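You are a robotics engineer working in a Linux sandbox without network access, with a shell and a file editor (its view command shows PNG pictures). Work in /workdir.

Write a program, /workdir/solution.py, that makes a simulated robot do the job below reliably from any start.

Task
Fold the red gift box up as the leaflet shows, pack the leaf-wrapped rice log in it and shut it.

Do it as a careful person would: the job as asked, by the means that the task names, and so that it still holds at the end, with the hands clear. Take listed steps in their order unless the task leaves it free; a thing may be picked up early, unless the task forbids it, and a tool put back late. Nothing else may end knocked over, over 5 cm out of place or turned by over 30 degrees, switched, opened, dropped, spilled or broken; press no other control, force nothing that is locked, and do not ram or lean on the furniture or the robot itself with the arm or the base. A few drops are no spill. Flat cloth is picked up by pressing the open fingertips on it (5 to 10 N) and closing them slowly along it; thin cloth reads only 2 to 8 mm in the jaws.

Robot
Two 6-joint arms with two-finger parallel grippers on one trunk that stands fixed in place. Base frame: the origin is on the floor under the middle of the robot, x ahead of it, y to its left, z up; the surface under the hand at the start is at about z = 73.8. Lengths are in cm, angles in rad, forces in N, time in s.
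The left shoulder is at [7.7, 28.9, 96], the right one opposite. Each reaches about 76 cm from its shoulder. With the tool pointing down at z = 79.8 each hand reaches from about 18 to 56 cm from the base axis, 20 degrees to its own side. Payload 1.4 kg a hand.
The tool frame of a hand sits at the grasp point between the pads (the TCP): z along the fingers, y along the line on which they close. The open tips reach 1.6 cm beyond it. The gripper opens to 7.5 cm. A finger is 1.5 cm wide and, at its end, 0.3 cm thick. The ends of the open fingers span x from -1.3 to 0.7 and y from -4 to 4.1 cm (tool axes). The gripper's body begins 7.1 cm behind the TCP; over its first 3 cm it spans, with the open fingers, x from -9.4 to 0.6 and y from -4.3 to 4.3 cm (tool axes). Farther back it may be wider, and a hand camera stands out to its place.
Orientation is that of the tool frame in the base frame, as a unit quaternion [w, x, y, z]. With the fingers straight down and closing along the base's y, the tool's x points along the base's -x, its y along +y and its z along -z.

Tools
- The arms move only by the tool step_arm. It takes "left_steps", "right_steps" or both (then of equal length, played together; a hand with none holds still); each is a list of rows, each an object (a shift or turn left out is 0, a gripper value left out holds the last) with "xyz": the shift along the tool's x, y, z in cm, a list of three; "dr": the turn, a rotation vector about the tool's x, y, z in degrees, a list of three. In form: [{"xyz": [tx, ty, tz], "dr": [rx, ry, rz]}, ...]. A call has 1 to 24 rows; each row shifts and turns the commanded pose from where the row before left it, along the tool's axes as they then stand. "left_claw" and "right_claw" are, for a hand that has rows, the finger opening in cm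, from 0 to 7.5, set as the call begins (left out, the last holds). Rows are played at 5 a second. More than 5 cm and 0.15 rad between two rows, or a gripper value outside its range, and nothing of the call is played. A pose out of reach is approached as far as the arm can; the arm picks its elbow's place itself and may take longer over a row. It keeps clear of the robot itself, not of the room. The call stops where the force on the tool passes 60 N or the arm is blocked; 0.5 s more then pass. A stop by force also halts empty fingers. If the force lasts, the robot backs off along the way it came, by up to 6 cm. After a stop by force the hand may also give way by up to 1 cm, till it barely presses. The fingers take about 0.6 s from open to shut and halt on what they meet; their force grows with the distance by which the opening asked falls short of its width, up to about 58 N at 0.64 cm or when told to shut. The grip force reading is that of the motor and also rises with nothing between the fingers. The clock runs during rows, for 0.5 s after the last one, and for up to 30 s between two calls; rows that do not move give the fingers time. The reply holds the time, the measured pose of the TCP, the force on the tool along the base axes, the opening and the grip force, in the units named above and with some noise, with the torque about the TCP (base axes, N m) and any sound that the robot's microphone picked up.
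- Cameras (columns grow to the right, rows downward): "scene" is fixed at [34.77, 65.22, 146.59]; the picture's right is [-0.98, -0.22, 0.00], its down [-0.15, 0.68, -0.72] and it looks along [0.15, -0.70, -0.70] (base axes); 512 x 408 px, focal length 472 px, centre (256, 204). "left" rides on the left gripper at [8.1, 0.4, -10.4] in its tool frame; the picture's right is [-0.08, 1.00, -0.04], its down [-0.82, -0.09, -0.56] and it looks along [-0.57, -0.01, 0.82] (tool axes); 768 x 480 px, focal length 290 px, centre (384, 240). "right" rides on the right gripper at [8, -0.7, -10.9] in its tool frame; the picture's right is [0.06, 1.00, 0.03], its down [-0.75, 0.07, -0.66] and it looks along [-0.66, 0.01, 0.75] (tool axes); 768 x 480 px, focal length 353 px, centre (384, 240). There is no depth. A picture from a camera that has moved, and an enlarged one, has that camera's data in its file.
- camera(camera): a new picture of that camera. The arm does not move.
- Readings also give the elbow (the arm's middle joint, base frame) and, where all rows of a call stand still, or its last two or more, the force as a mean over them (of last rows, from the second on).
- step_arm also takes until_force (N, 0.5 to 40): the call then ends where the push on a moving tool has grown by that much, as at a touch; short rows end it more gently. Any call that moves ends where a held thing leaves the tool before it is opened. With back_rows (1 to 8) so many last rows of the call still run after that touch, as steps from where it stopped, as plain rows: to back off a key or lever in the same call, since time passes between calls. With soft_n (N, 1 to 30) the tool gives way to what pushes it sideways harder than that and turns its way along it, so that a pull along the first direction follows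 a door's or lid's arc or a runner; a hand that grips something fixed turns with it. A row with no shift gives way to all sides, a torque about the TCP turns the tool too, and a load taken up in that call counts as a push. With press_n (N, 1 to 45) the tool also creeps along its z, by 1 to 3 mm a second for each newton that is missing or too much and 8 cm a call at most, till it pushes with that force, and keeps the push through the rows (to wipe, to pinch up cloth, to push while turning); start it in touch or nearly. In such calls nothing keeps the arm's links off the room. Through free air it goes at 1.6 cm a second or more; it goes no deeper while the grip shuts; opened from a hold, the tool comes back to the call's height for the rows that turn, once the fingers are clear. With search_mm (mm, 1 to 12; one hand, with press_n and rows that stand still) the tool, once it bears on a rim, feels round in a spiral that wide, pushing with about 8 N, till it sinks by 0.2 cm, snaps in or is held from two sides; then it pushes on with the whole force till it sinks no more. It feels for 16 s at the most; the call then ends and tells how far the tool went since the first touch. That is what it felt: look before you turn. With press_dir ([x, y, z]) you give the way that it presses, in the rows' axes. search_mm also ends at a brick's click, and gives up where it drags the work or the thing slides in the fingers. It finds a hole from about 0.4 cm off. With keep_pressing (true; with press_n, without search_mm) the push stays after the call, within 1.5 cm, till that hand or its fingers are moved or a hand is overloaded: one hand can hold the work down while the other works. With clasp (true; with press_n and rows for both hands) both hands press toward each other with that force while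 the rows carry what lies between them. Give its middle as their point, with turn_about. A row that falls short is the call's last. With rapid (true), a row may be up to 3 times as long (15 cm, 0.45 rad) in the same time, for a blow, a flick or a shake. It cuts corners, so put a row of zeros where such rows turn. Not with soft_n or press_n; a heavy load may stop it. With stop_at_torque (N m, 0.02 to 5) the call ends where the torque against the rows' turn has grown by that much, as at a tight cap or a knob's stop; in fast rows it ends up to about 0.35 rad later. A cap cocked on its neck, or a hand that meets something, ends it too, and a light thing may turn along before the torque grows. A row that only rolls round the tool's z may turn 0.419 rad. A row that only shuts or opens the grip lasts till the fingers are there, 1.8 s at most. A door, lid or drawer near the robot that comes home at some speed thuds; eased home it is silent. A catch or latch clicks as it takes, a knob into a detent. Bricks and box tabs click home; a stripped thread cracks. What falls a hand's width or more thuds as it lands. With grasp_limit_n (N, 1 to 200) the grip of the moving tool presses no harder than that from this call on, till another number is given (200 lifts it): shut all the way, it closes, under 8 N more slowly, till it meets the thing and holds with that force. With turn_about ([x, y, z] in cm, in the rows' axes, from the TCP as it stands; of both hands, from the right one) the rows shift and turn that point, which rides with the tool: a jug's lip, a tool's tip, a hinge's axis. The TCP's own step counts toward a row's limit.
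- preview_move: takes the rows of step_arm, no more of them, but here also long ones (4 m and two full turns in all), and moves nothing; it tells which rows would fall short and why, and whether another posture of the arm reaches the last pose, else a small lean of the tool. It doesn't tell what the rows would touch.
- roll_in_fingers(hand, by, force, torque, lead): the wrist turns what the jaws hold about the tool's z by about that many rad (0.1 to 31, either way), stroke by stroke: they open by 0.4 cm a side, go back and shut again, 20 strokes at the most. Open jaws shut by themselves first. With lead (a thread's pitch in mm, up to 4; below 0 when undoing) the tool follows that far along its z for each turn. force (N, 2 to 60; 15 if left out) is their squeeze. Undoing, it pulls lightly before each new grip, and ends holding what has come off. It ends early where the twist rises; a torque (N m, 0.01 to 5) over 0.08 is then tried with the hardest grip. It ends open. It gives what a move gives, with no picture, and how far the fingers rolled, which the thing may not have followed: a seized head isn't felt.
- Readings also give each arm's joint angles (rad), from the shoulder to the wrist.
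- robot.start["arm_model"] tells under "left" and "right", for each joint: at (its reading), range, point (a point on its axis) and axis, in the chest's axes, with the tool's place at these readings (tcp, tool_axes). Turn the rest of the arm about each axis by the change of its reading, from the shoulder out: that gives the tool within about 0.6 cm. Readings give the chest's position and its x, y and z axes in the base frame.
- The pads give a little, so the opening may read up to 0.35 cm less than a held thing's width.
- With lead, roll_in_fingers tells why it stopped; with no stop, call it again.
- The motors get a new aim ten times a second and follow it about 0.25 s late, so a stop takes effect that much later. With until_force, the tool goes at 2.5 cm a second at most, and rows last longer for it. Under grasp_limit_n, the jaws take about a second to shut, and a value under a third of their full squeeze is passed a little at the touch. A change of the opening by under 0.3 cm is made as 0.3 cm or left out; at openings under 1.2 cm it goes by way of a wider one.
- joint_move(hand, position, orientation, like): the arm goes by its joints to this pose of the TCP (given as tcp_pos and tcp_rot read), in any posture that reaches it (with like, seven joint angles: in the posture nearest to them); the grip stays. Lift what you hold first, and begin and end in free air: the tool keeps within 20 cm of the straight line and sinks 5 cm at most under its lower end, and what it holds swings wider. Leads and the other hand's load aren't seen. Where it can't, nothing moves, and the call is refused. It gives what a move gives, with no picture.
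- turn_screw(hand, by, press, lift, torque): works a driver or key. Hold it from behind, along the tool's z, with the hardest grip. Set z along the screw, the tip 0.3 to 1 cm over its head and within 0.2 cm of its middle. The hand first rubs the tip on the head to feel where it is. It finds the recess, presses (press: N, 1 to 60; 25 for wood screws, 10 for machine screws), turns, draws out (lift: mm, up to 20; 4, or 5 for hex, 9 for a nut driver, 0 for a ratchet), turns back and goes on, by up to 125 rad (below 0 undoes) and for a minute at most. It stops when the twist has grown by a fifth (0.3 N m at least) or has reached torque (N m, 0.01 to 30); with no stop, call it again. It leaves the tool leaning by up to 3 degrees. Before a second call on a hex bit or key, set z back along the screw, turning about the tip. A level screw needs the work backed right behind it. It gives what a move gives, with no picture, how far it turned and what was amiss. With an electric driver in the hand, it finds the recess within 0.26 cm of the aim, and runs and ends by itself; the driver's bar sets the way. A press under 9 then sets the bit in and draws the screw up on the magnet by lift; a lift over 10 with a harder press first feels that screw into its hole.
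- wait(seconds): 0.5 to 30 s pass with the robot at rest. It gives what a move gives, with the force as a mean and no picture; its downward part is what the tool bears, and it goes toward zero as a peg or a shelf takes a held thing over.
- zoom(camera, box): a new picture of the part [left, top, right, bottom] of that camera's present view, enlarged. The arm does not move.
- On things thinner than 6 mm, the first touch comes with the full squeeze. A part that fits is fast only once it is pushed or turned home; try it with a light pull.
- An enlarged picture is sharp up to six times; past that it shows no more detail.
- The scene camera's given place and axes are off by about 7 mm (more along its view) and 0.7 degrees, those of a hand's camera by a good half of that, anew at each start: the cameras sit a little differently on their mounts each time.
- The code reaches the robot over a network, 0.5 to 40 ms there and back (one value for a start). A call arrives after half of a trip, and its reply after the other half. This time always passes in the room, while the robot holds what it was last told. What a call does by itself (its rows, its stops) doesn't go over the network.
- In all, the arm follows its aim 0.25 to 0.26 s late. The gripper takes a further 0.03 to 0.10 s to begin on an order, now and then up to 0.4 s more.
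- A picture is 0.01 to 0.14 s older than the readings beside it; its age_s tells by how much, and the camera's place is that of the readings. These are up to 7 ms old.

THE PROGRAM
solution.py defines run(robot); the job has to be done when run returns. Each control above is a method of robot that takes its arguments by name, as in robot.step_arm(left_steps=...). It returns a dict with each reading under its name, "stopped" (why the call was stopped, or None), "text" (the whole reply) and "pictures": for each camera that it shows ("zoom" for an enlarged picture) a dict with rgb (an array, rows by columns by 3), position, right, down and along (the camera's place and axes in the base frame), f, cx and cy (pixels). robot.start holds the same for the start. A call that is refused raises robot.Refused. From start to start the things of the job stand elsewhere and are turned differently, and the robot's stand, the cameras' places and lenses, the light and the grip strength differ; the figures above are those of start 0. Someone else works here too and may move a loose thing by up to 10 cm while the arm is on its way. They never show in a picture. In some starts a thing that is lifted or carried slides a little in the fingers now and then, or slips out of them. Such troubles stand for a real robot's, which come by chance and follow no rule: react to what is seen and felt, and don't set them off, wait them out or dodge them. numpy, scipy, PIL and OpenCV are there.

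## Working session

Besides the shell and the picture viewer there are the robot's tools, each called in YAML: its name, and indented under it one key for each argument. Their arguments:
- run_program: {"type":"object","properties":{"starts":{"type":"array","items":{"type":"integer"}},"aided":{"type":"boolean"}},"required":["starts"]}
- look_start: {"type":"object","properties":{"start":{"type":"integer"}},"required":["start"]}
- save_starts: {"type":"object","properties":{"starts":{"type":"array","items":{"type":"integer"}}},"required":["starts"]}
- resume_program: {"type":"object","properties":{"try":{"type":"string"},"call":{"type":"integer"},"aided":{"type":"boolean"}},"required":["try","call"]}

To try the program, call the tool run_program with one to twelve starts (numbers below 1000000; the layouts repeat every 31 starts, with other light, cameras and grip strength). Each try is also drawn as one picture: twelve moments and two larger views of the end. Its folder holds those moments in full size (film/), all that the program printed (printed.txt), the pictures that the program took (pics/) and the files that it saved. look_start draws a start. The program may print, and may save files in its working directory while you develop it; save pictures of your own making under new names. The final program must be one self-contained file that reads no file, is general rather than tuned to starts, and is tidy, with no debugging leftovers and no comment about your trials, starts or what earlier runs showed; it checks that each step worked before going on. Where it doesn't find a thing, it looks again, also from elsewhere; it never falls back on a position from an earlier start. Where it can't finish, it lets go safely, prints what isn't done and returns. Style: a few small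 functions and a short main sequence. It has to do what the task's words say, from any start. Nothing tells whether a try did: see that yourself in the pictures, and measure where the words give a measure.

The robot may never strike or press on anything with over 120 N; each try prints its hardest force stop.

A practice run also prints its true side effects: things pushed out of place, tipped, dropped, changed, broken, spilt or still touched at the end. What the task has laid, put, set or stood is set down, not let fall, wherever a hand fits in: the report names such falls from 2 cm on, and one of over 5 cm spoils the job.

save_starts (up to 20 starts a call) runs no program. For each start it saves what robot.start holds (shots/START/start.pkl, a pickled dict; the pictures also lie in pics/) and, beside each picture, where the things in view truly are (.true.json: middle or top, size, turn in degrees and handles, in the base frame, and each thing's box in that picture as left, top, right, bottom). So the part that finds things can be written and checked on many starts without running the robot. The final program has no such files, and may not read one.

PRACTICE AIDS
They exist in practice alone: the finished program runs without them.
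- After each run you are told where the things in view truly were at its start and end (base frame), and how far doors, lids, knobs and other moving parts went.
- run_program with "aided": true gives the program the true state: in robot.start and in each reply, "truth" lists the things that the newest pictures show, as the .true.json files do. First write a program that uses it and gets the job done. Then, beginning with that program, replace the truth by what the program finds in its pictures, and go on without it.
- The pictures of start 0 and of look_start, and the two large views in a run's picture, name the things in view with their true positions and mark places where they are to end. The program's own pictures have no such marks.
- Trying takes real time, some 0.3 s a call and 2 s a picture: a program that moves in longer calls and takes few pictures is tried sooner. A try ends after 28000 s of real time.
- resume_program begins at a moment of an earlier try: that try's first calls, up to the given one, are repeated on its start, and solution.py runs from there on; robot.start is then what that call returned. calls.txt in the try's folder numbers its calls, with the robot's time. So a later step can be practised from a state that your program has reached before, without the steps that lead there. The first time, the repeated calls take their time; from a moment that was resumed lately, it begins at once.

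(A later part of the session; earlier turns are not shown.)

```bash
cd /workdir && cat dev/a_core.py dev/e_moves.py
```

```text
import contextlib
import functools
import itertools
import re

import cv2
import numpy as np
from scipy.optimize import least_squares, minimize
from scipy.spatial.distance import cdist
from scipy.spatial.transform import Rotation

TABLE_GUESS = 73.8
UP = np.array([0.0, 0.0, 1.0])
TIP = np.array([0.0, 0.0, 1.6])
JOINTS = [0, 1, 3, 4, 5, 6]
SAG = np.radians([0, 0.08, 0.06, 0.6, 0.7, 0.3])
STIFFNESS = np.array([80, 80, 80, 10, 10, 10])
FRICTION_LAG = np.array([6, 8, 10, 10, 6, 7]) / 1000


class Trouble(Exception):
    """A step did not work."""


# ---------------------------------------------------------------- geometry

def vec(*parts):
    return np.array(parts, float)


def unit(v):
    v = np.asarray(v, float)
    return v / (np.linalg.norm(v, axis=-1, keepdims=True) + 1e-12)


def rot(v):
    return cv2.Rodrigues(np.asarray(v, float))[0]


def rotvec(R):
    return Rotation.from_matrix(R).as_rotvec()


def heading(deg):
    return vec(np.cos(np.radians(deg)), np.sin(np.radians(deg)), 0)


def bearing(v):
    return np.degrees(np.arctan2(v[1], v[0]))


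def attitude(camera, lean=0.0, toward=0.0, slant=0.0):
    """Tool axes: fingers down with the camera side at heading `camera`, the wrist swung to that side
    by `slant`, and then all swung by `lean` so that the fingers point toward heading `toward` (degrees)."""
    x = heading(camera)
    return (rot(np.cross(-UP, heading(toward)) * np.radians(lean)) @ rot(np.cross(UP, x) * np.radians(slant))
            @ np.c_[x, np.cross(-UP, x), -UP])


class View:
    """A picture with the place and axes of its camera."""

    def __init__(self, picture):
        self.rgb = picture["rgb"]
        self.smooth = cv2.GaussianBlur(self.rgb.astype(np.float32), (0, 0), 0.7)
        self.f = picture["f"]
        self.centre = vec(picture["cx"], picture["cy"]) - 0.5
        self.p = np.array(picture["position"], float)
        self.R = Rotation.from_matrix(np.c_[picture["right"], picture["down"], picture["along"]]).as_matrix()

    def project(self, points, pose=None):
        p, R = pose or (self.p, self.R)
        d = (points - p) @ R
        return self.centre + self.f * d[..., :2] / np.maximum(d[..., 2:], 0.5)

    def ray(self, pixel):
        d = (np.asarray(pixel, float) - self.centre) / self.f
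        return np.concatenate([d, np.ones(d.shape[:-1] + (1,))], -1) @ self.R.T

    def colours(self, pixels):
        """The colours at a grid of pixels; not a number outside the picture."""
        if not len(pixels):
            return np.zeros(pixels.shape[:2] + (3,))
        return cv2.remap(self.smooth, np.float32(pixels), None, cv2.INTER_LINEAR, borderValue=(np.nan,) * 3)


# -------------------------------------------------------------------- arms

class Arm:
    """One arm. `chain` is what the motors read; `tip` is where the fingertips
    truly are, in a frame that has the table top at z = 0."""

    def __init__(self, start, name):
        model, chest = start["arm_model"][name], np.array(start["chest position"])
        self.name, self.side = name, 1 if name == "left" else -1
        self.zero = np.array(model["at"])[JOINTS]
        self.limits = np.array(model["range"])[JOINTS]
        self.points = np.array(model["point"])[JOINTS] + chest
        self.axes = unit(np.array(model["axis"])[JOINTS])
        self.tool = np.array(model["tcp"]) + chest, Rotation.from_matrix(np.array(model["tool_axes"]).T).as_matrix()
        eye = View(start["pictures"][name])
        self.mount = self.tool[1].T @ (eye.p - self.tool[0]), self.tool[1].T @ eye.R
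        self.errors = np.zeros(15)
        self.sightings = []
        self.q = self.aim = self.zero

    def chain(self, q):
        R, t, points, axes = np.eye(3), np.zeros(3), [], []
        for axis, point, turn in zip(self.axes, self.points, q - self.zero):
            points.append(R @ point + t)
            axes.append(R @ axis)
            R = R @ rot(axis * turn)
            t = points[-1] - R @ point
        return R @ self.tool[0] + t, R @ self.tool[1], np.array(points), np.array(axes)

    def inverse(self, p, R, q, limits=None, point=0 * TIP, turn_weight=20):
        """The joint angles that come nearest to a pose of a point of the tool, and by how much they miss it (cm, rad)."""
        weight, (low, high) = np.repeat([1, turn_weight], 3), (self.limits if limits is None else limits).T
        for _ in range(40):
            at, axes_now, points, axes = self.chain(q)
            at = at + axes_now @ point
            miss = np.r_[p - at, cv2.Rodrigues(R @ axes_now.T)[0].ravel()]
            J = np.c_[np.cross(axes, at - points), axes].T * weight[:, None]
            stuck = step = np.zeros(6)
            for _ in range(2):
                free = np.linalg.solve(J.T @ J + np.diag(1 + stuck), J.T @ (miss * weight) + stuck * step)
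                free /= max(1, abs(free).max() / 0.4)
                step = np.clip(free, low - q, high - q)
                stuck = 1e6 * (step != free)
            q = q + step
            if abs(step).max() < 1e-4:
                break
        return q, np.linalg.norm(miss.reshape(2, 3), axis=1)

    def sag(self, q):
        p, R, points, axes = self.chain(q)
        places = np.array([points[0], points[1:3].mean(0), points[2:4].mean(0), 0.2 * points[3] + 0.8 * points[4],
                           points[5] - 3.5 * R[:, 2], p + R @ [-4, 0, -9]])
        weights = vec(0, 14.4, 9.6, 4.6, 3.9, 6.9)
        levers = np.array([weights[j:] @ (places[j:] - points[j]) for j in range(6)]) / 100
        return SAG * (axes * np.cross(levers, -UP)).sum(1)

    def tip(self, q=None, errors=None, sag=None):
        q = self.q if q is None else q
        errors = self.errors if errors is None else errors
        p, R = self.chain(q + errors[:6] + (self.sag(q) if sag is None else sag))[:2]
        return p + errors[6:9] - TABLE_GUESS * UP + R @ TIP, R

    def eye_in_tool(self, errors):
        return self.mount[0] + errors[9:12] - TIP, rot(errors[12:]) @ self.mount[1]

    def eye(self, q, errors=None, sag=None):
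        errors = self.errors if errors is None else errors
        (p, R), (at, axes) = self.tip(q, errors, sag), self.eye_in_tool(errors)
        return p + R @ at, R @ axes

    def reach(self, p, R, seed, margin=0.0, give=0.2):
        """Motor angles that put the fingertips at a point, turned by at most `give` from the given axes, or None."""
        limits, offsets = self.limits + [margin, -margin], self.errors[:6] + self.sag(seed)
        limits[2, 0], q = 0.7, seed + offsets
        for turn_weight in (20, 2) if give else (20,):
            q, miss = self.inverse(p + TABLE_GUESS * UP - self.errors[6:9], R, q, limits + offsets[:, None], TIP, turn_weight)
            if miss[0] < 0.05 + give / turn_weight and miss[1] < 0.003 + give:
                return np.clip(q - self.errors[:6] - self.sag(q - self.errors[:6]), *self.limits.T)
        return None

    def swing(self, start, end):
        """Motor angles along the straight way of the joints."""
        count = 1
        while True:
            track = np.linspace(start, end, count + 1)
            poses = [self.chain(step)[:2] for step in track]
            size = max(max(np.linalg.norm(a[0] - b[0]) / 4.0, np.linalg.norm(rotvec(a[1].T @ b[1])) / 0.14)
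                       for a, b in zip(poses, poses[1:]))
            if size <= 1:
                return list(track[1:])
            count = int(count * size) + 1

    def bulk(self, q):
        """Balls (centre and radius) that enclose the hand and the forearm."""
        p, R, points, _ = self.chain(q + self.errors[:6])
        half = self.opening / 2
        hand = np.array([(x, side * (half + y), z, r) for side in (1, -1) for x, y, z, r in (
            (0, 0, 0.8, 0.9), (-1, 0, -1.4, 1.7), (-2.3, 0.3, -4.2, 2.6))]
            + [(-4.4, 0, -9, 5.6), (-4.4, 0, -15, 5), (8.5, 0, -11, 3.3), (3, 0, -13, 2.5)])
        balls = np.r_[np.c_[p + hand[:, :3] @ R.T, hand[:, 3]], np.c_[np.r_[np.linspace(*points[2:4], 5), points[4:5]], [5] * 6]]
        return balls + np.r_[self.errors[6:9] - TABLE_GUESS * UP, 0]

    def pressing(self, p, R, force, point=None):
        """The pose to aim at so that the soft arm, held back at (p, R), pushes with a force at a point."""
        q = self.reach(p, R, self.aim)
        if q is None:
            return p, R
        tcp, axes_now, points, axes = self.chain(q)
        levers = tcp + axes_now @ TIP + (0 if point is None else point - p) - points
        return self.tip(q + (axes * np.cross(levers / 100, force)).sum(1) / STIFFNESS)


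class Rig:
    """Both arms, the cameras, and what is known of the work."""
    holder = box = goal = edge = centre = log_spot = None

    def __init__(self, robot):
        self.robot = robot
        self.arms = self.left, self.right = [Arm(robot.start, name) for name in ("left", "right")]
        self.scene = View(robot.start["pictures"]["scene"])
        self.scene.p = self.scene.p - TABLE_GUESS * UP
        self.things = {}
        self.note(robot.start)

    def note(self, reply):
        self.reply = reply
        for arm in self.arms:
            w, x, y, z = reply[arm.name + "_tcp_rot"]
            arm.q = arm.inverse(np.array(reply[arm.name + "_tcp_pos"]), Rotation.from_quat([x, y, z, w]).as_matrix(),
                                np.array(reply[arm.name + "_joint angles"])[JOINTS])[0]
            arm.force = np.array(reply[arm.name + "_contact_force"])
            arm.opening = reply[arm.name + "_grip_width"]

    def play(self, tracks, claws=None, **options):
        """Run each arm through its list of motor angles, one row each."""
        count = max(len(track) for track in tracks.values())
        for first in range(0, count, 24):
            call = dict(options)
            for arm, track in tracks.items():
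                rows = call[arm.name + "_steps"] = []
                for i in range(first, min(first + 24, count)):
                    p, R = arm.chain(arm.aim)[:2]
                    arm.aim = track[min(i, len(track) - 1)]
                    to, axes = arm.chain(arm.aim)[:2]
                    rows.append({"xyz": (R.T @ (to - p)).tolist(), "dr": np.degrees(rotvec(R.T @ axes)).tolist()})
                if (claws or {}).get(arm) is not None:
                    call[arm.name + "_claw"] = float(claws[arm])
            self.note(self.robot.step_arm(**call))
            why = self.reply["stopped"] or ""
            if why or "out of reach" in self.reply["text"]:
                for arm in self.arms:
                    self.anchor(arm, arm.q if arm in tracks else arm.aim)
                slip = re.search(r"row (\d+).*left the tool", why)
                rest = slip and {arm: track[first + int(slip[1]) - 1:] or track[-1:] for arm, track in tracks.items()}
                return slip and self.play({arm: arm.swing(arm.aim, t[0]) + t[1:] for arm, t in rest.items()}, claws, **options)
        return True

    def anchor(self, arm, q):
        """Rows are relative and may be cut short: give the arm a known aim again."""
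        arm.aim = np.clip(q, *(arm.limits + [0.01, -0.01]).T)
        p, R = arm.chain(arm.aim)[:2]
        try:
            self.note(self.robot.joint_move(hand=arm.name, position=p.tolist(), like=np.insert(arm.aim, 2, 0).tolist(),
                                            orientation=np.roll(Rotation.from_matrix(R).as_quat(), 1).tolist()))
        except self.robot.Refused as refusal:
            print(f"The {arm.name} arm's aim stays uncertain: {refusal}")

    def track(self, arm, poses, pace=2.5):
        """Motor angles along straight lines through fingertip poses, each joint leading by what friction holds it back."""
        q, track = arm.q, [arm.aim]
        p, R = arm.tip(arm.aim)
        for to, axes in poses:
            axes = R if axes is None else axes
            turn = rotvec(axes @ R.T)
            count = int(max(np.linalg.norm(to - p) / pace, np.linalg.norm(turn) / 0.13)) + 1
            for share in np.arange(1, count + 1) / count:
                before, q = q, arm.reach(p + (to - p) * share, rot(turn * share) @ R, q)
                if q is None:
                    raise Trouble(f"the {arm.name} hand cannot reach {np.round(to, 1)}")
                track += arm.swing(track[-1], np.clip(q + FRICTION_LAG * np.tanh((q - before) / 0.005), *arm.limits.T))
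            p, R = to, axes
        return track[1:]

    def move(self, arm, poses, pace=2.5, claw=None, rest=0, **options):
        track = self.track(arm, poses, pace)
        return self.play({arm: track + track[-1:] * rest}, {arm: claw}, **options)

    def grip(self, arm, claw, rows=1, **options):
        return self.play({arm: [arm.aim] * rows}, {arm: claw}, **options)

    def look(self, arm):
        view = View(self.robot.camera(camera=arm.name)["pictures"][arm.name])
        R = view.R @ arm.mount[1].T
        view.q = arm.inverse(view.p - R @ arm.mount[0], R, arm.q)[0]
        view.p, view.R = arm.eye(view.q)
        return view

    def overview(self, points=None):
        """The scene camera's picture, enlarged round the given points."""
        if points is None:
            view = View(self.robot.camera(camera="scene")["pictures"]["scene"])
        else:
            pixels, size = self.scene.project(points), self.scene.rgb.shape[1::-1]
            box = np.r_[np.clip(pixels.min(0) - 8, 0, np.subtract(size, 40)), np.clip(pixels.max(0) + 8, 40, size)]
            view = View(self.robot.zoom(camera="scene", box=[int(b) for b in box])["pictures"]["zoom"])
        view.p, view.R = self.scene.p, self.scene.R
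        return view


# ------------------------------------------------------------ moving things

BALANCE, DRAG_RADIUS = 5.4, 13.5


def posture(arm, p, R, margin=0.06, gives=(0,)):
    """Motor angles for a fingertip pose, tried from several rolls of the wrist, or None."""
    for give, roll in itertools.product(gives, (0, 1.4, -1.4)):
        q = arm.reach(p, R, vec(0.5 * arm.side, 0.6, 1.7, 0.6, 1.57, roll), margin, give)
        if q is not None:
            return q
    return None


def clearance(rig, arm, postures):
    """For each posture, the least gap to the other arm, the things, the table and the robot's stand."""
    other = rig.arms[arm is rig.left]
    fixed = np.concatenate([other.bulk(other.q)] + list(rig.things.values()))
    gaps = []
    for balls in map(arm.bulk, postures):
        x, y, z, r = balls.T
        room = np.min([z, np.maximum(x - 17, z - 12), np.maximum(y + 29, z - 7)], axis=0)
        gaps.append((np.minimum(room, (cdist(balls[:, :3], fixed[:, :3]) - fixed[:, 3]).min(1)) - r).min())
    return np.array(gaps)


def home(arm):
    return vec(28, 25 * arm.side, 26), attitude(124 * arm.side, 36, -56 * arm.side)


def travel(rig, arm, goal, claw=None, rest=0):
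    """Swing an arm to a posture by the shortest of a few ways that keeps clear of everything."""
    stops = [np.clip(q - [turn, lift, 0, -lift, 0, 0], *(arm.limits + [0.05, -0.05]).T)
             for q in (arm.aim, goal) for turn, lift in ((0, 0.25), (0, 0.55), (-0.35 * arm.side, 0.2))]
    stops.insert(3, posture(arm, *home(arm)))
    ways = [np.array([arm.aim, *via, goal]) for count in range(4) for via in itertools.combinations(stops, count)]
    enough, best = min(1.5, *clearance(rig, arm, ways[0])) - 0.3, (-np.inf, None)
    for way in sorted(ways, key=lambda way: np.linalg.norm(np.diff(way, axis=0), axis=1).sum()):
        gap = clearance(rig, arm, np.linspace(way[:-1], way[1:], 12).reshape(-1, 6)).min()
        best = max(best, (gap, way), key=lambda found: found[0])
        if gap > enough:
            break
    track = [q for start, end in zip(best[1], best[1][1:]) for q in arm.swing(start, end)]
    if not rig.play({arm: track + [goal] * rest}, {arm: claw}):
        raise Trouble(f"the {arm.name} arm was stopped on its way")


def fly(rig, arm, pose, claw=None, rest=0):
    goal = posture(arm, *pose, 0.0, (0, 0.2))
    if goal is None:
        raise Trouble(f"the {arm.name} hand cannot reach {np.round(pose[0], 1)}")
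    travel(rig, arm, goal, claw, rest)


def stand_by(rig, *arms):
    """Hands up and aside, their cameras on the work."""
    for arm in arms or rig.arms:
        if arm is not rig.holder and abs(arm.q - posture(arm, *home(arm))).max() > 0.08:
            fly(rig, arm, home(arm), 7.5, rest=1)
            if abs(arm.q-arm.aim).max()>0.02: print('   DESYNC?',arm.name,arm.q-arm.aim)
            rig.anchor(arm, arm.aim)


def lowest(p, R, opening):
    """Height of the hand's lowest corner."""
    corners = [(x, side * y, -back) for side in (1, -1) for x, y, back in (
        (0.6, opening / 2 + 0.2, 0), (-0.5, opening / 2 + 0.2, 0), (-10, 5, 7), (10.5, 2.5, 9.5), (-8, 3, 20))]
    return (p + np.array(corners) @ R.T)[:, 2].min()


def log_grip(log, pitch, tilt, flip, shift):
    axis = np.degrees(log[2])
    R = rot(heading(axis) * np.radians(tilt)) @ attitude(axis + flip, pitch, axis)
    p = laid(log, (shift, 0, LOG_RADIUS)) + 1.3 * R[:, 2]
    return p - R[:, 2] * max(0.5 - lowest(p, R, 6.0), 0) / -R[2, 2], R


def plan_carry(arm, log, goals, tilts, shift=0.0):
    """The most upright grip that reaches both the log and one of the goals."""
    ways = itertools.product((0, 10, 20, 30, 40, 45), (1, -1), range(-30, 31, 10), (0, 180))
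    for pitch, sign, tilt, flip in sorted(ways, key=lambda way: way[0] + 1.6 * abs(way[2])):
        grips = []
        for options in ([(log, tilt)], [(goal + [0, 0, turn], end) for goal in goals for turn in (0, np.pi)
                                        for end in tilts if abs(end - tilt) <= 20]):
            for place, roll in options:
                p, R = log_grip(place, sign * pitch, roll, flip, -sign * shift)
                if p[2] < 2.3 and all(posture(arm, p + lift * UP, R) is not None for lift in (0, 8)):
                    grips.append((p, R))
                    break
            else:
                break
        if len(grips) == 2:
            return grips
    return None


def spot_log(rig):
    """The log's place, from wherever it shows best."""
    for attempt in range(2):
        views = [rig.overview()] + [rig.look(arm) for arm in rig.arms if attempt]
        place, shown = max(filter(None, map(find_log, views)), key=lambda found: found[1], default=(None, 0))
        if shown > (0.4 if attempt else 0.8):
            return place
        stand_by(rig)
    raise Trouble("the log is not in sight")


def close_softly(rig, arm):
    """Narrow the jaws a millimetre at a time until they hold the log, so that they can't crush it. Returns whether they do."""
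    for opening in np.arange(4.8, 3.85, -0.1):
        for claw in (opening + 0.45, opening):
            rig.grip(arm, claw, grasp_limit_n=200)
        print('%.2f:%.2f/%.1f'%(opening,arm.opening,rig.reply[arm.name+'_grip_force']),end=' ')
        if rig.reply[arm.name + "_grip_force"] > 3:
            return True
    return False


def pick_log(rig, plans):
    """Take hold of the log softly, by the first of its plans that works. Returns the arm and its pose at the goal."""
    log = spot_log(rig)
    for _ in range(6):
        arm, grips = next((plan for plan in plans(log) if plan[1]), (None, None))
        if not grips:
            raise Trouble("the log is out of reach")
        p, R = grips[0]
        stand_by(rig, rig.arms[arm is rig.left])
        fly(rig, arm, (p + 8 * UP, R), 7.5, rest=2)
        seen = find_log(rig.look(arm), log, 18)
        before, log = log, seen[0] if seen and seen[1] > 0.7 else spot_log(rig)
        if np.linalg.norm(log[:2] - before[:2]) < 1.0 and abs(np.sin(log[2] - before[2])) < 0.12:
            p = p + np.r_[log[:2] - before[:2], 0]
            fly(rig, arm, (p + 8 * UP, R))
            rig.move(arm, [(p, R)], 1.5, rest=1)
            if close_softly(rig, arm):
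                return arm, grips[1]
            let_go(rig, arm, 7.5)
            log = spot_log(rig)
    raise Trouble("the log could not be gripped")


def let_go(rig, arm, opening):
    rig.grip(arm, opening, grasp_limit_n=200)
    rig.move(arm, [(arm.tip(arm.aim)[0] + 8 * UP, None)], 1.5)
    stand_by(rig, arm)


def put_log_aside(rig):
    """Move the log to its waiting place; from far off, draw it nearer first."""
    def plans(log):
        goals, tilts = [rig.log_spot + [0, 0, turn] for turn in (0, 0.25, -0.25)], (0, 10, -10, 20, -20)
        yield rig.right, plan_carry(rig.right, log, goals, tilts)
        for shift in (2, 4):
            yield rig.right, plan_carry(rig.right, log, [log - [8, 4, 0]], tilts, shift)
            yield rig.left, plan_carry(rig.left, log, [vec(50, -3, log[2])], tilts, shift)

    for _ in range(5):
        if np.linalg.norm(spot_log(rig)[:2] - rig.log_spot[:2]) < 2.5:
            return
        arm, (p, R) = pick_log(rig, plans)
        rig.move(arm, [(arm.tip(arm.aim)[0] + 1.8 * UP, None), (p + 1.8 * UP, R), (p, R)], 1.2, rest=1)
        let_go(rig, arm, 6.5)
    raise Trouble("the log could not be put aside")


def shove_points():
    """Points on straight and open stretches of the blank's edge, and the way in at each (complex, from its balance)."""
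    polygon = np.float32(mirrored(OUTLINE))

    def depth(z):
        return cv2.pointPolygonTest(polygon, (z.real, z.imag), True)

    points, outward = (samples[::3] @ [1, 1j, 0] for samples in outline_samples())
    good = [depth(p + 1.6 * n) < -1.5 and min(depth(p + 1.1j * n), depth(p - 1.1j * n)) > -0.1 for p, n in zip(points, outward)]
    return points[good, None] - BALANCE, -outward[good, None]


def plan_shove(rig, place, goal):
    """The arm and its fingertips' way for the first of the few pushes that bring the blank nearest to a goal."""
    contact, inward = shove_points()
    spin = (contact.conj() * inward).imag / DRAG_RADIUS ** 2 + 1e-9
    turns = np.exp(1j * spin * np.r_[0, 1.5:4:0.5, 4:20] / (1 + (spin * DRAG_RADIUS) ** 2))
    shifts = inward * (turns - 1) / (1j * spin)
    shoulders, log = np.array([complex(*arm.points[0, :2]) for arm in rig.arms]), rig.things["log"] @ [1, 1j, 0, 0]
    (middle, facing), (aim, aim_facing) = ((complex(*laid(p, (BALANCE, 0, 0))[:2]), np.exp(1j * p[2])) for p in (place, goal))

    def pushes(middle, facing):
        """For each point of contact and length of push: the place reached, the fingertips, the arm, the miss, the cost."""
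        middle, facing = middle + facing * shifts, facing * turns
        finger, rim = middle + facing * contact, middle[..., None] + facing[..., None] * contact.ravel()
        nearer = abs(finger[..., :1] - shoulders).argmin(-1)[..., None]
        out = finger - shoulders[nearer]
        away = np.maximum((facing * inward / out * abs(out)).real, 0)
        safe = (abs(out) + 14 * away ** 1.5 < 56.5) & (finger.real > 28) & (abs(finger.real - np.polyval(rig.edge, finger.imag)) > 3.5)
        safe = np.logical_and.accumulate(safe & (abs(finger - log[1]) > 12), -1) & (shifts != 0)
        room = np.min([*(abs(rim - end) - 4 for end in log), rim.imag + 26, rig.centre[0] + 24 - rim.real], (0, -1))
        room = np.minimum(room, middle.real - np.polyval(rig.edge, middle.imag) - 6.5)
        cramped = np.maximum.accumulate(np.maximum(np.minimum(room[..., :1], 0) - room, 0), -1)
        miss = np.hypot(abs(middle - aim), 16 * np.angle(facing / aim_facing))
        return middle, facing, finger, nearer, miss, np.where(safe, 0.5 + 0.15 * miss + 4 * cramped, np.inf)

    middles, facings, fingers, nearer, miss, cost = pushes(middle, facing)
    at, to, first, best = middles, facings, np.arange(cost.size).reshape(cost.shape), (np.inf, 0)
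    for _ in range(5):
        order = np.argsort(cost + miss, axis=None)
        best = min(best, ((cost + miss).flat[order[0]], first.flat[order[0]]))
        cells = np.round(at.flat[order] / 2.5) + 1000 * np.round(np.angle(to.flat[order]) / 0.15)
        at, to, first, so_far = (a.flat[order[np.sort(np.unique(cells, return_index=True)[1])[:120]]][:, None, None]
                                 for a in (at, to, first, cost))
        at, to, _, _, miss, cost = pushes(at, to)
        cost, first = cost + so_far, np.broadcast_to(first, cost.shape)
    if np.isinf(best[0]):
        raise Trouble("the flat box is out of reach")
    i, j = np.unravel_index(best[1], middles.shape)
    rig.pred=middles[i,j]-BALANCE*facings[i,j],np.degrees(np.angle(facings[i,j])),contact[i,0]+BALANCE,inward[i,0]
    way = np.r_[fingers[i, 0] - 1.3 * facing * inward[i], fingers[i, :j + 1]] - 0.35 * inward[i] * np.r_[facing, facings[i, :j + 1]]
    return rig.arms[nearer[i, 0]], np.c_[way.real, way.imag, np.zeros(len(way))]


def shove(rig, arm, way):
    """Draw the shut fingertips over the table along a way, trailing so that they don't dig in."""
    def axes(out, along):
        lean = np.clip(3 * (np.linalg.norm(out) - 46), 0, 30) * unit(out) - np.clip(10 + 15 * unit(out) @ along, 0, 22) * along
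        return attitude(bearing(out) + turned, np.linalg.norm(lean), bearing(lean))

    out, along = (way - arm.points[0]) * [1, 1, 0], unit(np.gradient(way, axis=0))
    turned = 92 * np.sign(np.cross(out[0], along[0])[2])
    turns = list(map(axes, out, along))
    stand_by(rig, rig.arms[arm is rig.left])
    fly(rig, arm, (way[0] + 4 * UP, turns[0]), claw=0)
    rig.move(arm, [(way[0], turns[0])] + [arm.pressing(p, R, 4 * d - 5 * UP) for p, R, d in zip(way, turns, along * (way != way[0]))], 1.2)
    lag = np.clip((way[-1] - arm.tip()[0]) @ along[-1], 0, 3)
    rig.move(arm, [arm.pressing(way[-1], turns[-1], (4 + 1.3 * lag) * along[-1] - 5 * UP)], 1.0)
    print('   lag %.1f %.1f'%(lag,(way[-1]-arm.tip()[0])@along[-1]),arm.force.round(),end=' ')
    rig.move(arm, [(arm.tip()[0] - 0.5 * along[-1] + lift * UP, None) for lift in (0, 4)], 1.5)


def apart(place, other):
    """How far two places differ, a turn counting as its way at 20 cm."""
    return np.linalg.norm(np.r_[place[:2] - other[:2], 40 * np.sin((place[2] - other[2]) / 2)])


def bring_blank(rig, box, goal):
    for stroke in range(24):
        if apart(box.place, goal) < np.interp(stroke, [6, 16], [2.5, 6.5]):
            return box.place
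        shove(rig, *plan_shove(rig, box.place, goal))
        stand_by(rig)
        views = [rig.look(rig.left), rig.look(rig.right), rig.overview()]
        box = fit_box(Box(search_blank(*views)[0]), views, [], (12, 6, 3)); say(rig,'shoved '+pl(box)+' pred %.0f,%.0f %.0f'%(rig.pred[0].real,rig.pred[0].imag,rig.pred[1]))
    raise Trouble("the flat box could not be slid into reach")
```

```bash
cd /workdir && cat dev/h_steps.py dev/dbg.py; cat mk.sh; ls tools; cat /tmp/full.py
```

```text
# ---------------------------------------------------------------- the steps

def expect(rig, bends=(), place=None):
    """Note what a move should have done to the box, so that the hands keep clear of it."""
    before = rig.box.edges()
    rig.box = Box(rig.box.place if place is None else place, {**rig.box.angles, **dict(bends)})
    rig.things["box"] = np.pad(np.r_[before, rig.box.edges()], ((0, 0), (0, 1)), constant_values=0.5)
    return rig.box


def survey(rig, bends=(), place=None):
    """Look how the box stands now, given what a move should have done to it."""
    box = expect(rig, bends, place)
    stand_by(rig)
    for _ in range(3):
        around = np.r_[box.edges(), Box(box.place).edges(), [box.at(5, 0, 21)]]
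        before, box = box, find_box(box, [rig.look(rig.left), rig.look(rig.right), rig.overview(around)], bends)
        if apart(box.place, before.place) < 5:
            break
    rig.box = box
    rig.things["box"] = np.pad(box.edges(), ((0, 0), (0, 1)))
    return box


def until(rig, done, tries, failure):
    """Yields the box as last seen, kept near its place, for as long as it isn't done."""
    for _ in range(tries):
        if done(rig.box):
            return
        put_in_place(rig, 3)
        yield rig.box
    if not done(rig.box):
        raise Trouble(failure)


def set_up(rig):
    box = Box(calibrate(rig))
    rig.edge, rig.centre, rig.log_spot = find_room([rig.overview()] + [s[0] for arm in rig.arms for s in arm.sightings], box, spot_log(rig))
    say(rig,'cal %s %s %s'%(pl(box),rig.centre,rig.log_spot)); print([a.errors for a in rig.arms])
    put_log_aside(rig)
    rig.things["log"] = np.c_[laid(rig.log_spot, [(u, 0, 2) for u in (-4, 0, 4)]), [3] * 3]
    rig.box = box
    for arm in rig.arms: arm.sightings=[]


def lay_ready(rig):
    """Slide the blank between the hands with its lid to the left, and calibrate them there."""
    goal = vec(rig.centre[0], 6, np.radians(94))
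    bring_blank(rig, Box(spot_blank(rig)[0]), goal)
    rig.box, rig.goal = Box(calibrate(rig)), goal; print([a.errors for a in rig.arms])
    for arm in rig.arms: arm.sightings=[]
    survey(rig)


def put_in_place(rig, slack=0):
    """Slide the box back if it has strayed from where the hands can work on it."""
    for _ in range(5):
        walled = rig.box.angles["front"] > 70 or rig.box.angles["back"] > 50
        if rig.holder or apart(rig.box.place, rig.goal) < slack + (3 if walled else 7.5):
            return
        survey(rig, place=(turn_box if walled else bring_blank)(rig, rig.box, rig.goal))
    raise Trouble("the box could not be slid into place")


def raise_front(rig):
    for box in until(rig, lambda box: box.angles["front"] > 70, 16, "the front wall does not stay up"):
        pry(rig, rig.left, box, "front", -2.8, 90, 143, hold=4)
        survey(rig, {"front": min(box.angles["front"] + 20, 86)})
    lay_wall_over(rig, rig.box, 166)
    survey(rig, {"front": 88, "left front ear": -6, "right front ear": -6})


def hold_base(rig):
    if not rig.holder:
        put_in_place(rig)
        hold_down(rig, rig.right, rig.box.at(1.5, 1), rig.box.hand(90, 25, 0, 3))
        rig.holder = rig.right
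    return rig.box


def raise_back(rig):
    for box in until(rig, lambda box: box.angles["back"] + box.angles["lid"] > 24, 16, "the lid could not be lifted"):
        if box.angles["tuck"] > 10:
            lift_lid(rig, hold_base(rig))
            survey(rig, {"back": 36, "lid": 3, "tuck": 18})
        else:
            release(rig)
            pry(rig, rig.left, box, "tuck", 2, 90, 60, most=42)
            survey(rig, {"tuck": box.angles["tuck"] + 12})
    for _ in until(rig, lambda box: box.angles["back"] > 74, 3, "the back wall does not stay up"):
        bend_back_wall(rig, hold_base(rig), 148, 4)
        survey(rig, {"back": 82, "lid": -20, "tuck": 12})


def face_front(rig):
    rig.goal = vec(np.clip(np.polyval(rig.edge, 3) + 8.5, 42, 45), 3, 0)
    put_in_place(rig)


def lift_sides(rig):
    for arm in rig.arms:
        inner = arm.name + " inner"
        for box in until(rig, lambda box: box.slope(inner) > 8.5, 14, "a side could not be lifted"):
            pry(rig, arm, box, inner, 1.5 * arm.side, 180, 50, most=35)
            survey(rig, {inner: 12})


def release(rig):
    """Take the holding hand off the box."""
    arm, rig.holder = rig.holder, None
    if arm:
        rig.grip(arm, 4, grasp_limit_n=200)
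        lift_off(rig, arm)
        stand_by(rig, arm)


def fold_ears(rig):
    for (arm, holder), (bend, hold) in itertools.product((rig.arms[::-1], rig.arms), ((162, 3), (172, 5), (178, 8))):
        box = rig.box
        loose = [wall for wall in ("back", "front") if box.angles[f"{arm.name} {wall} ear"] < 86]
        if loose:
            hold_down(rig, holder, box.at(-1.2, -4.6 * arm.side), box.hand(180, 14, 90 * arm.side, 25))
            for wall in loose:
                fold_ear(rig, arm, box, wall, bend, hold)
            lift_off(rig, holder)
            survey(rig, {f"{arm.name} {wall} ear": 92 for wall in loose})
    if min(rig.box.angles[name] for name in NAMES if name.endswith("ear")) < 78:
        raise Trouble("an ear does not stay in")


def locked(box, arm):
    """A side that is not locked springs open."""
    return box.angles[arm.name + " outer"] > 80


def roll_side(rig, arm, steady):
    parts = outer, _, inner = [f"{arm.name} {part}" for part in ("outer", "top", "inner")]
    for _ in until(rig, lambda box: locked(box, arm), 5, "a side does not lock"):
        steady(rig)
        if rig.box.angles[outer] + min(rig.box.slope(inner), 80) / 4 < 38:
            scoop_side(rig, arm, rig.box)
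            survey(rig, dict(zip(parts, (45, 5, 20))))
        else:
            turn_side_in(rig, arm, rig.box)
            release(rig)
            lock_side(rig, arm, rig.box)
            survey(rig, dict.fromkeys(parts, 90))
    press_rim(rig, arm, rig.box)
    if not locked(survey(rig, dict.fromkeys(parts, 90)), arm):
        raise Trouble("a side has come undone")


def hold_back_wall(rig):
    for box in until(rig, lambda box: rig.holder and box.angles["back"] > 80, 4, "the back wall could not be held upright"):
        if rig.holder:
            release(rig)
            box = survey(rig, {"back": 78})
        hold_ear(rig, rig.right, box, "back")
        survey(rig, {"back": 89, "right back ear": 90})


def hold_left_side(rig):
    if not rig.holder:
        hold_side(rig, rig.left, rig.box)
        survey(rig)


def roll_left(rig):
    hold_ear(rig, rig.right, rig.box, "front")
    release(rig)
    survey(rig, {"front": 87})
    roll_side(rig, rig.left, hold_back_wall)


def roll_right(rig):
    """This side is rolled farther left, so that the leaning hand clears the things on the right of the table."""
    rig.goal[1] = 11
    put_in_place(rig)
    roll_side(rig, rig.right, hold_left_side)
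    rig.goal[1] = 3


def pack(rig):
    for box in until(rig, lambda box: np.linalg.norm(spot_log(rig)[:2] - box.place[:2]) < 4, 4, "the log is not in the box"):
        pack_log(rig, box)
        survey(rig)
    rig.things.pop("log", None)


def fold_flaps(rig):
    for box in until(rig, lambda box: box.angles["tuck"] > 48, 3, "the tuck flap does not stay bent"):
        hold_wing(rig, rig.right, box)
        expect(rig, {"lid": 0})
        fold_tuck(rig, box, 115)
        draw_back(rig, rig.right, 5, 9)
        survey(rig, {"lid": -5, "tuck": 60})
    for arm in rig.arms:
        wing = arm.name + " wing"
        for box in until(rig, lambda box: box.angles[wing] > 86, 3, "a wing does not stay bent"):
            fold_wing(rig, arm, box, 1.05)
            survey(rig, {wing: 95})


def shut(rig):
    for box in until(rig, lambda box: box.angles["lid"] > 78, 1, "the lid does not stay shut"):
        fly(rig, rig.right, behind_box(box, 4), 0)
        rig.move(rig.right, [behind_box(box, 0)], 1.0)
        rig.holder = rig.right
        shut_lid(rig, survey(rig), 123)
        rig.holder = None
        rig.move(rig.right, [behind_box(box, 4)], 1.5)
        survey(rig, {"lid": 90, "tuck": 92})


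def hands_off(rig):
    """Let go of everything and draw both hands clear."""
    rig.holder = None
    for arm in sorted(rig.arms, key=lambda arm: -arm.tip()[0][2]):
        with contextlib.suppress(Trouble):
            if arm.tip()[0][2] < 22:
                draw_back(rig, arm, min(arm.opening + 2.5, 7.5), 7)
        with contextlib.suppress(Trouble):
            stand_by(rig, arm)


def carry_out(rig, step):
    """Do a step, starting it afresh when it goes wrong. Returns whether it is done."""
    for attempt in range(3):
        try:
            if rig.goal is not None:
                if attempt:
                    survey(rig, rig.box.angles)
                put_in_place(rig)
            step(rig)
            return True
        except (Trouble, rig.robot.Refused) as trouble:
            print(f"Trouble in {step.__name__}: {trouble}"); where(trouble)
            hands_off(rig)
    return False


STEPS = set_up, lay_ready, raise_front, raise_back, face_front, lift_sides, fold_ears, roll_left, roll_right, pack, fold_flaps, shut

import pickle, os, time, copy
np.set_printoptions(precision=2, suppress=True, linewidth=220)
SHORT={'front wall':'F','back wall':'B','lid':'lid','tuck flap':'tuck','left front ear':'eFL','right front ear':'eFR','left back ear':'eBL','right back ear':'eBR','left outer wall':'oL','left wall top':'tL','left inner wall':'iL','right outer wall':'oR','right wall top':'tR','right inner wall':'iR','left lid wing':'wL','right lid wing':'wR'}
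class Spy:
    def __init__(s,robot,n=0):
        s.r=robot; s.start=robot.start; s.Refused=robot.Refused; s.T={}; s.n=n; s.take(robot.start)
    def take(s,r):
        s.fresh={t['name'] for t in r.get('truth') or []}; s.__dict__.setdefault('lately',[]).append(s.fresh)
        for t in r.get('truth') or []: s.T[t['name']]=t
    def __getattr__(s,k):
        def f(**a):
            r=getattr(s.r,k)(**a); s.n+=1; s.take(r)
            if k in('step_arm','wait','joint_move'):
                extra=[l for l in r['text'].split('\n') if not l.startswith(('time:','left_','right_','chest','left joints allow','right joints allow','stops so far'))]
                if extra or r['stopped']: print('   !!',s.n,(r['stopped'] or '')[:90],*[e.replace('out of reach, approached as far as the arm can','oor')[:110] for e in extra])
            return r
        return f
    def changed(s,k):
        a=round(s.T['red gift box '+k]['now']); d=s.__dict__.setdefault('last',{})
        if d.get(k)==a: return False
        d[k]=a; return True
    def state(s):
        b=s.T.get('red gift box')
        if not b: return ''
        return 'box %s %d t%d '%(b['centre'],(b['yaw']+90+180)%360-180,b['tilt'])+' '.join('%s=%d%s'%(v,round(s.T['red gift box '+k]['now']),'' if 'red gift box '+k in s.fresh else '?') for k,v in SHORT.items() if 'red gift box '+k in s.T and abs(s.T['red gift box '+k]['now'])>=1.5 and s.changed(k))
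def say(rig,tag,arm=None):
    s=rig.robot
    print('#%d %s'%(s.n,tag),*(['tip',arm.tip()[0],'aim',arm.tip(arm.aim)[0],'F',arm.force.round(0)] if arm else []),s.state())
import sys, types
_m=sys.modules['_sol']=types.ModuleType('_sol')
for _n,_c in list(globals().items()):
    if isinstance(_c,type) and _c.__module__==__name__: _c.__module__='_sol'; setattr(_m,_n,_c)
def save(rig,tag,**kw):
    r=rig.robot; rig.robot=None
    pickle.dump((rig,r.n,r.T,kw),open('%s.pkl'%tag,'wb')); rig.robot=r
    print('SAVED',tag,'call',r.n)
def restore(robot,path):
    rig,n,T,kw=pickle.load(open('/workdir/runs/'+path+'.pkl','rb'))
    if robot is not None:
        rig.robot=Spy(robot,n); T.update(rig.robot.T); rig.robot.T=T
    return rig,kw
def peek(rig,p,r=8):
    return rig.overview(np.array(p)+np.array(list(itertools.product((-r,r),(-r,r),(0,r*0.7)))))
def draw(box,views,name=None,size=420):
    tiles=[]
    for v in views:
        seen,px,n=box.outline(v); allp=v.project(box.edges())
        lo=np.clip(allp.min(0)-10,0,None).astype(int); hi=np.minimum(allp.max(0)+10,v.rgb.shape[1::-1]).astype(int)
        s=size/max(hi-lo); im=cv2.resize(v.rgb[lo[1]:hi[1],lo[0]:hi[0]],None,fx=s,fy=s,interpolation=cv2.INTER_CUBIC)
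        c=contrast(v,px,n,1.5)[1].max(1)
        for p,k in zip(px,c): cv2.circle(im,tuple(int(a) for a in((p-lo+0.5)*s)),1,(0,255,0) if k>0.07 else (0,0,255),-1)
        tiles.append(np.pad(im,((0,max(0,size+1-im.shape[0])),(0,0),(0,0))))
    im=np.hstack(tiles)
    if name: cv2.imwrite(name+'.png',im[...,::-1])
    return im
def pl(box): return '%s %.1f '%(box.place[:2],box.heading)+' '.join('%s=%.0f'%(AB[k],a) for k,a in box.angles.items() if abs(a)>3)
def guarded(f):
    def run(robot):
        try: f(robot)
        except Exception as e:
            import traceback; print('CRASH',repr(e),[(x.name,x.lineno) for x in traceback.extract_tb(e.__traceback__)][1:])
    return run
def shot(rig,box,tag,arm=None,c=(5,0),r=16):
    peek(rig,box.at(*c),r); say(rig,tag,arm)
TRUE={n:'red gift box '+(n.replace('wing','lid wing').replace('top','wall top')+(' wall' if n.split()[-1] in('front','back','outer','inner') else ' flap' if n=='tuck' else '')) for n in NAMES[1:]}
def true_box(rig):
    s=rig.robot; b=s.T['red gift box']
    return Box(vec(*b['centre'][:2],np.radians(b['yaw']+90)),{n:(s.T[TRUE[n]]['now'] if n!='base' and TRUE[n] in s.T else 0.0) for n in NAMES})
_find_box=find_box; RIG=[]
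AB={n:SHORT[TRUE[n][13:]] for n in NAMES[1:]}
def find_box(box,V,names):
    if not RIG: return _find_box(box,V,names)
    rig=RIG[0]; s=rig.robot; raw=[(v.rgb,v.f,v.centre,v.p,v.R) for v in V]
    new=_find_box(box,V,names)
    if not s.T: print('#%d seen'%s.n,pl(new)); return new
    fresh=set().union(*s.lately[-3:]); true=true_box(rig)
    if not hasattr(rig,'off'): rig.off=Box(new.place-true.place).place; print('off',rig.off)
    true=true.changed(rig.off); e=Box(new.place-true.place).place
    if apart(new.place,true.place)<1.5: rig.off=rig.off+0.5*e
    pickle.dump((raw,box.place,box.angles,true.place,true.angles,[n for n in NAMES[1:] if TRUE[n] in fresh],list(names)),open('sv%d.pkl'%s.n,'wb'))
    bad=' '.join('%s%s:%.0f>%.0f'%(AB[n],'' if TRUE[n] in fresh else '?',true.slope(n),new.slope(n)) for n in NAMES[1:] if 'top' not in n and abs(new.slope(n)-true.slope(n))>(3 if n in names else 7) and not('ear' in n and true.angles[n.split()[0]+' outer']>80))
    say(rig,'survey %s %.0f %s {%s}'%(new.place[:2].round(1),new.heading,'OFF%s'%e if apart(new.place,true.place)>0.7 else '',bad))
    return new
def where(e):
    import traceback; print('   at',[(x.name,x.lineno) for x in traceback.extract_tb(e.__traceback__)][1:])
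def own(rig,arm,tag,cam=None):
    rig.look(cam or arm); say(rig,tag,arm)
def stages(robot,first=None,last=None):
    if first: rig=restore(robot,first)[0]; rig.__dict__.setdefault('edge',(-0.2,36)); names=[f.__name__ for f in STEPS]; todo=STEPS[names.index(first.split('/')[1])+1:]
    else: rig=Rig(Spy(robot)); todo=STEPS
    RIG[:]=[rig]
    for step in todo:
        if not carry_out(rig,step): print('GAVE UP'); break
        save(rig,step.__name__)
        if step.__name__==last: break
    return rig
_print=print
def print(*a,**k):
    if 'fake' in sys.argv[0] or sys.argv[0].startswith('/tmp/t'): return _print(*a,**k)
    with open('log.txt','a') as f: _print(*a,file=f,**k)
def closeup(rig,arm,point,half=30):
    v=rig.look(arm); c=v.project(point); return rig.robot.zoom(camera=arm.name,box=[int(c[0]-1.6*half),int(c[1]-half),int(c[0]+1.6*half),int(c[1]+half)])
def midway(robot,state,n,first,last=None,holder=None):
    rig=restore(robot,state)[0]
    if 'fake' not in sys.argv[0]:
        rig.note(robot.start) if 'left_tcp_pos' in robot.start else rig.note(rig.robot.wait(seconds=0.5))
        rig.robot.n+=n-pickle.load(open('/workdir/runs/'+state+'.pkl','rb'))[1]
        for arm in rig.arms: rig.anchor(arm,arm.q)
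    RIG[:]=[rig]; rig.box=true_box(rig).changed(rig.off) if 0 else rig.box
    stand_by(rig); [rig.look(a) for a in rig.arms]; rig.overview(); rig.box=true_box(rig).changed(rig.off)
    survey(rig); names=[f.__name__ for f in STEPS]
    for step in STEPS[names.index(first):]:
        if not carry_out(rig,step): print('GAVE UP'); break
        save(rig,step.__name__)
        if step.__name__==last: break
def log_truth(rig):
    if not rig.robot.T: return ''
    rig.overview(); t=rig.robot.T['leaf-wrapped rice log']; return 'log %s t%d'%(t['centre'],t['tilt'])
#!/bin/bash
# usage: mk.sh < experiment main
cd /workdir; cat dev/[a-z]_*.py dev/dbg.py > dev/all.py; cat dev/all.py - > solution.py; python3 -m py_compile solution.py
data.py
ed.py
ev.py
fake.py
l.sh
layouts.pkl
lid.sh
locks.py
log.sh
mont.py
part.sh
pc.py
pic.py
pries.py
shovesim.py
show.sh
sum.sh
sweep.py
turns.py
@guarded
def run(robot): stages(robot)
```

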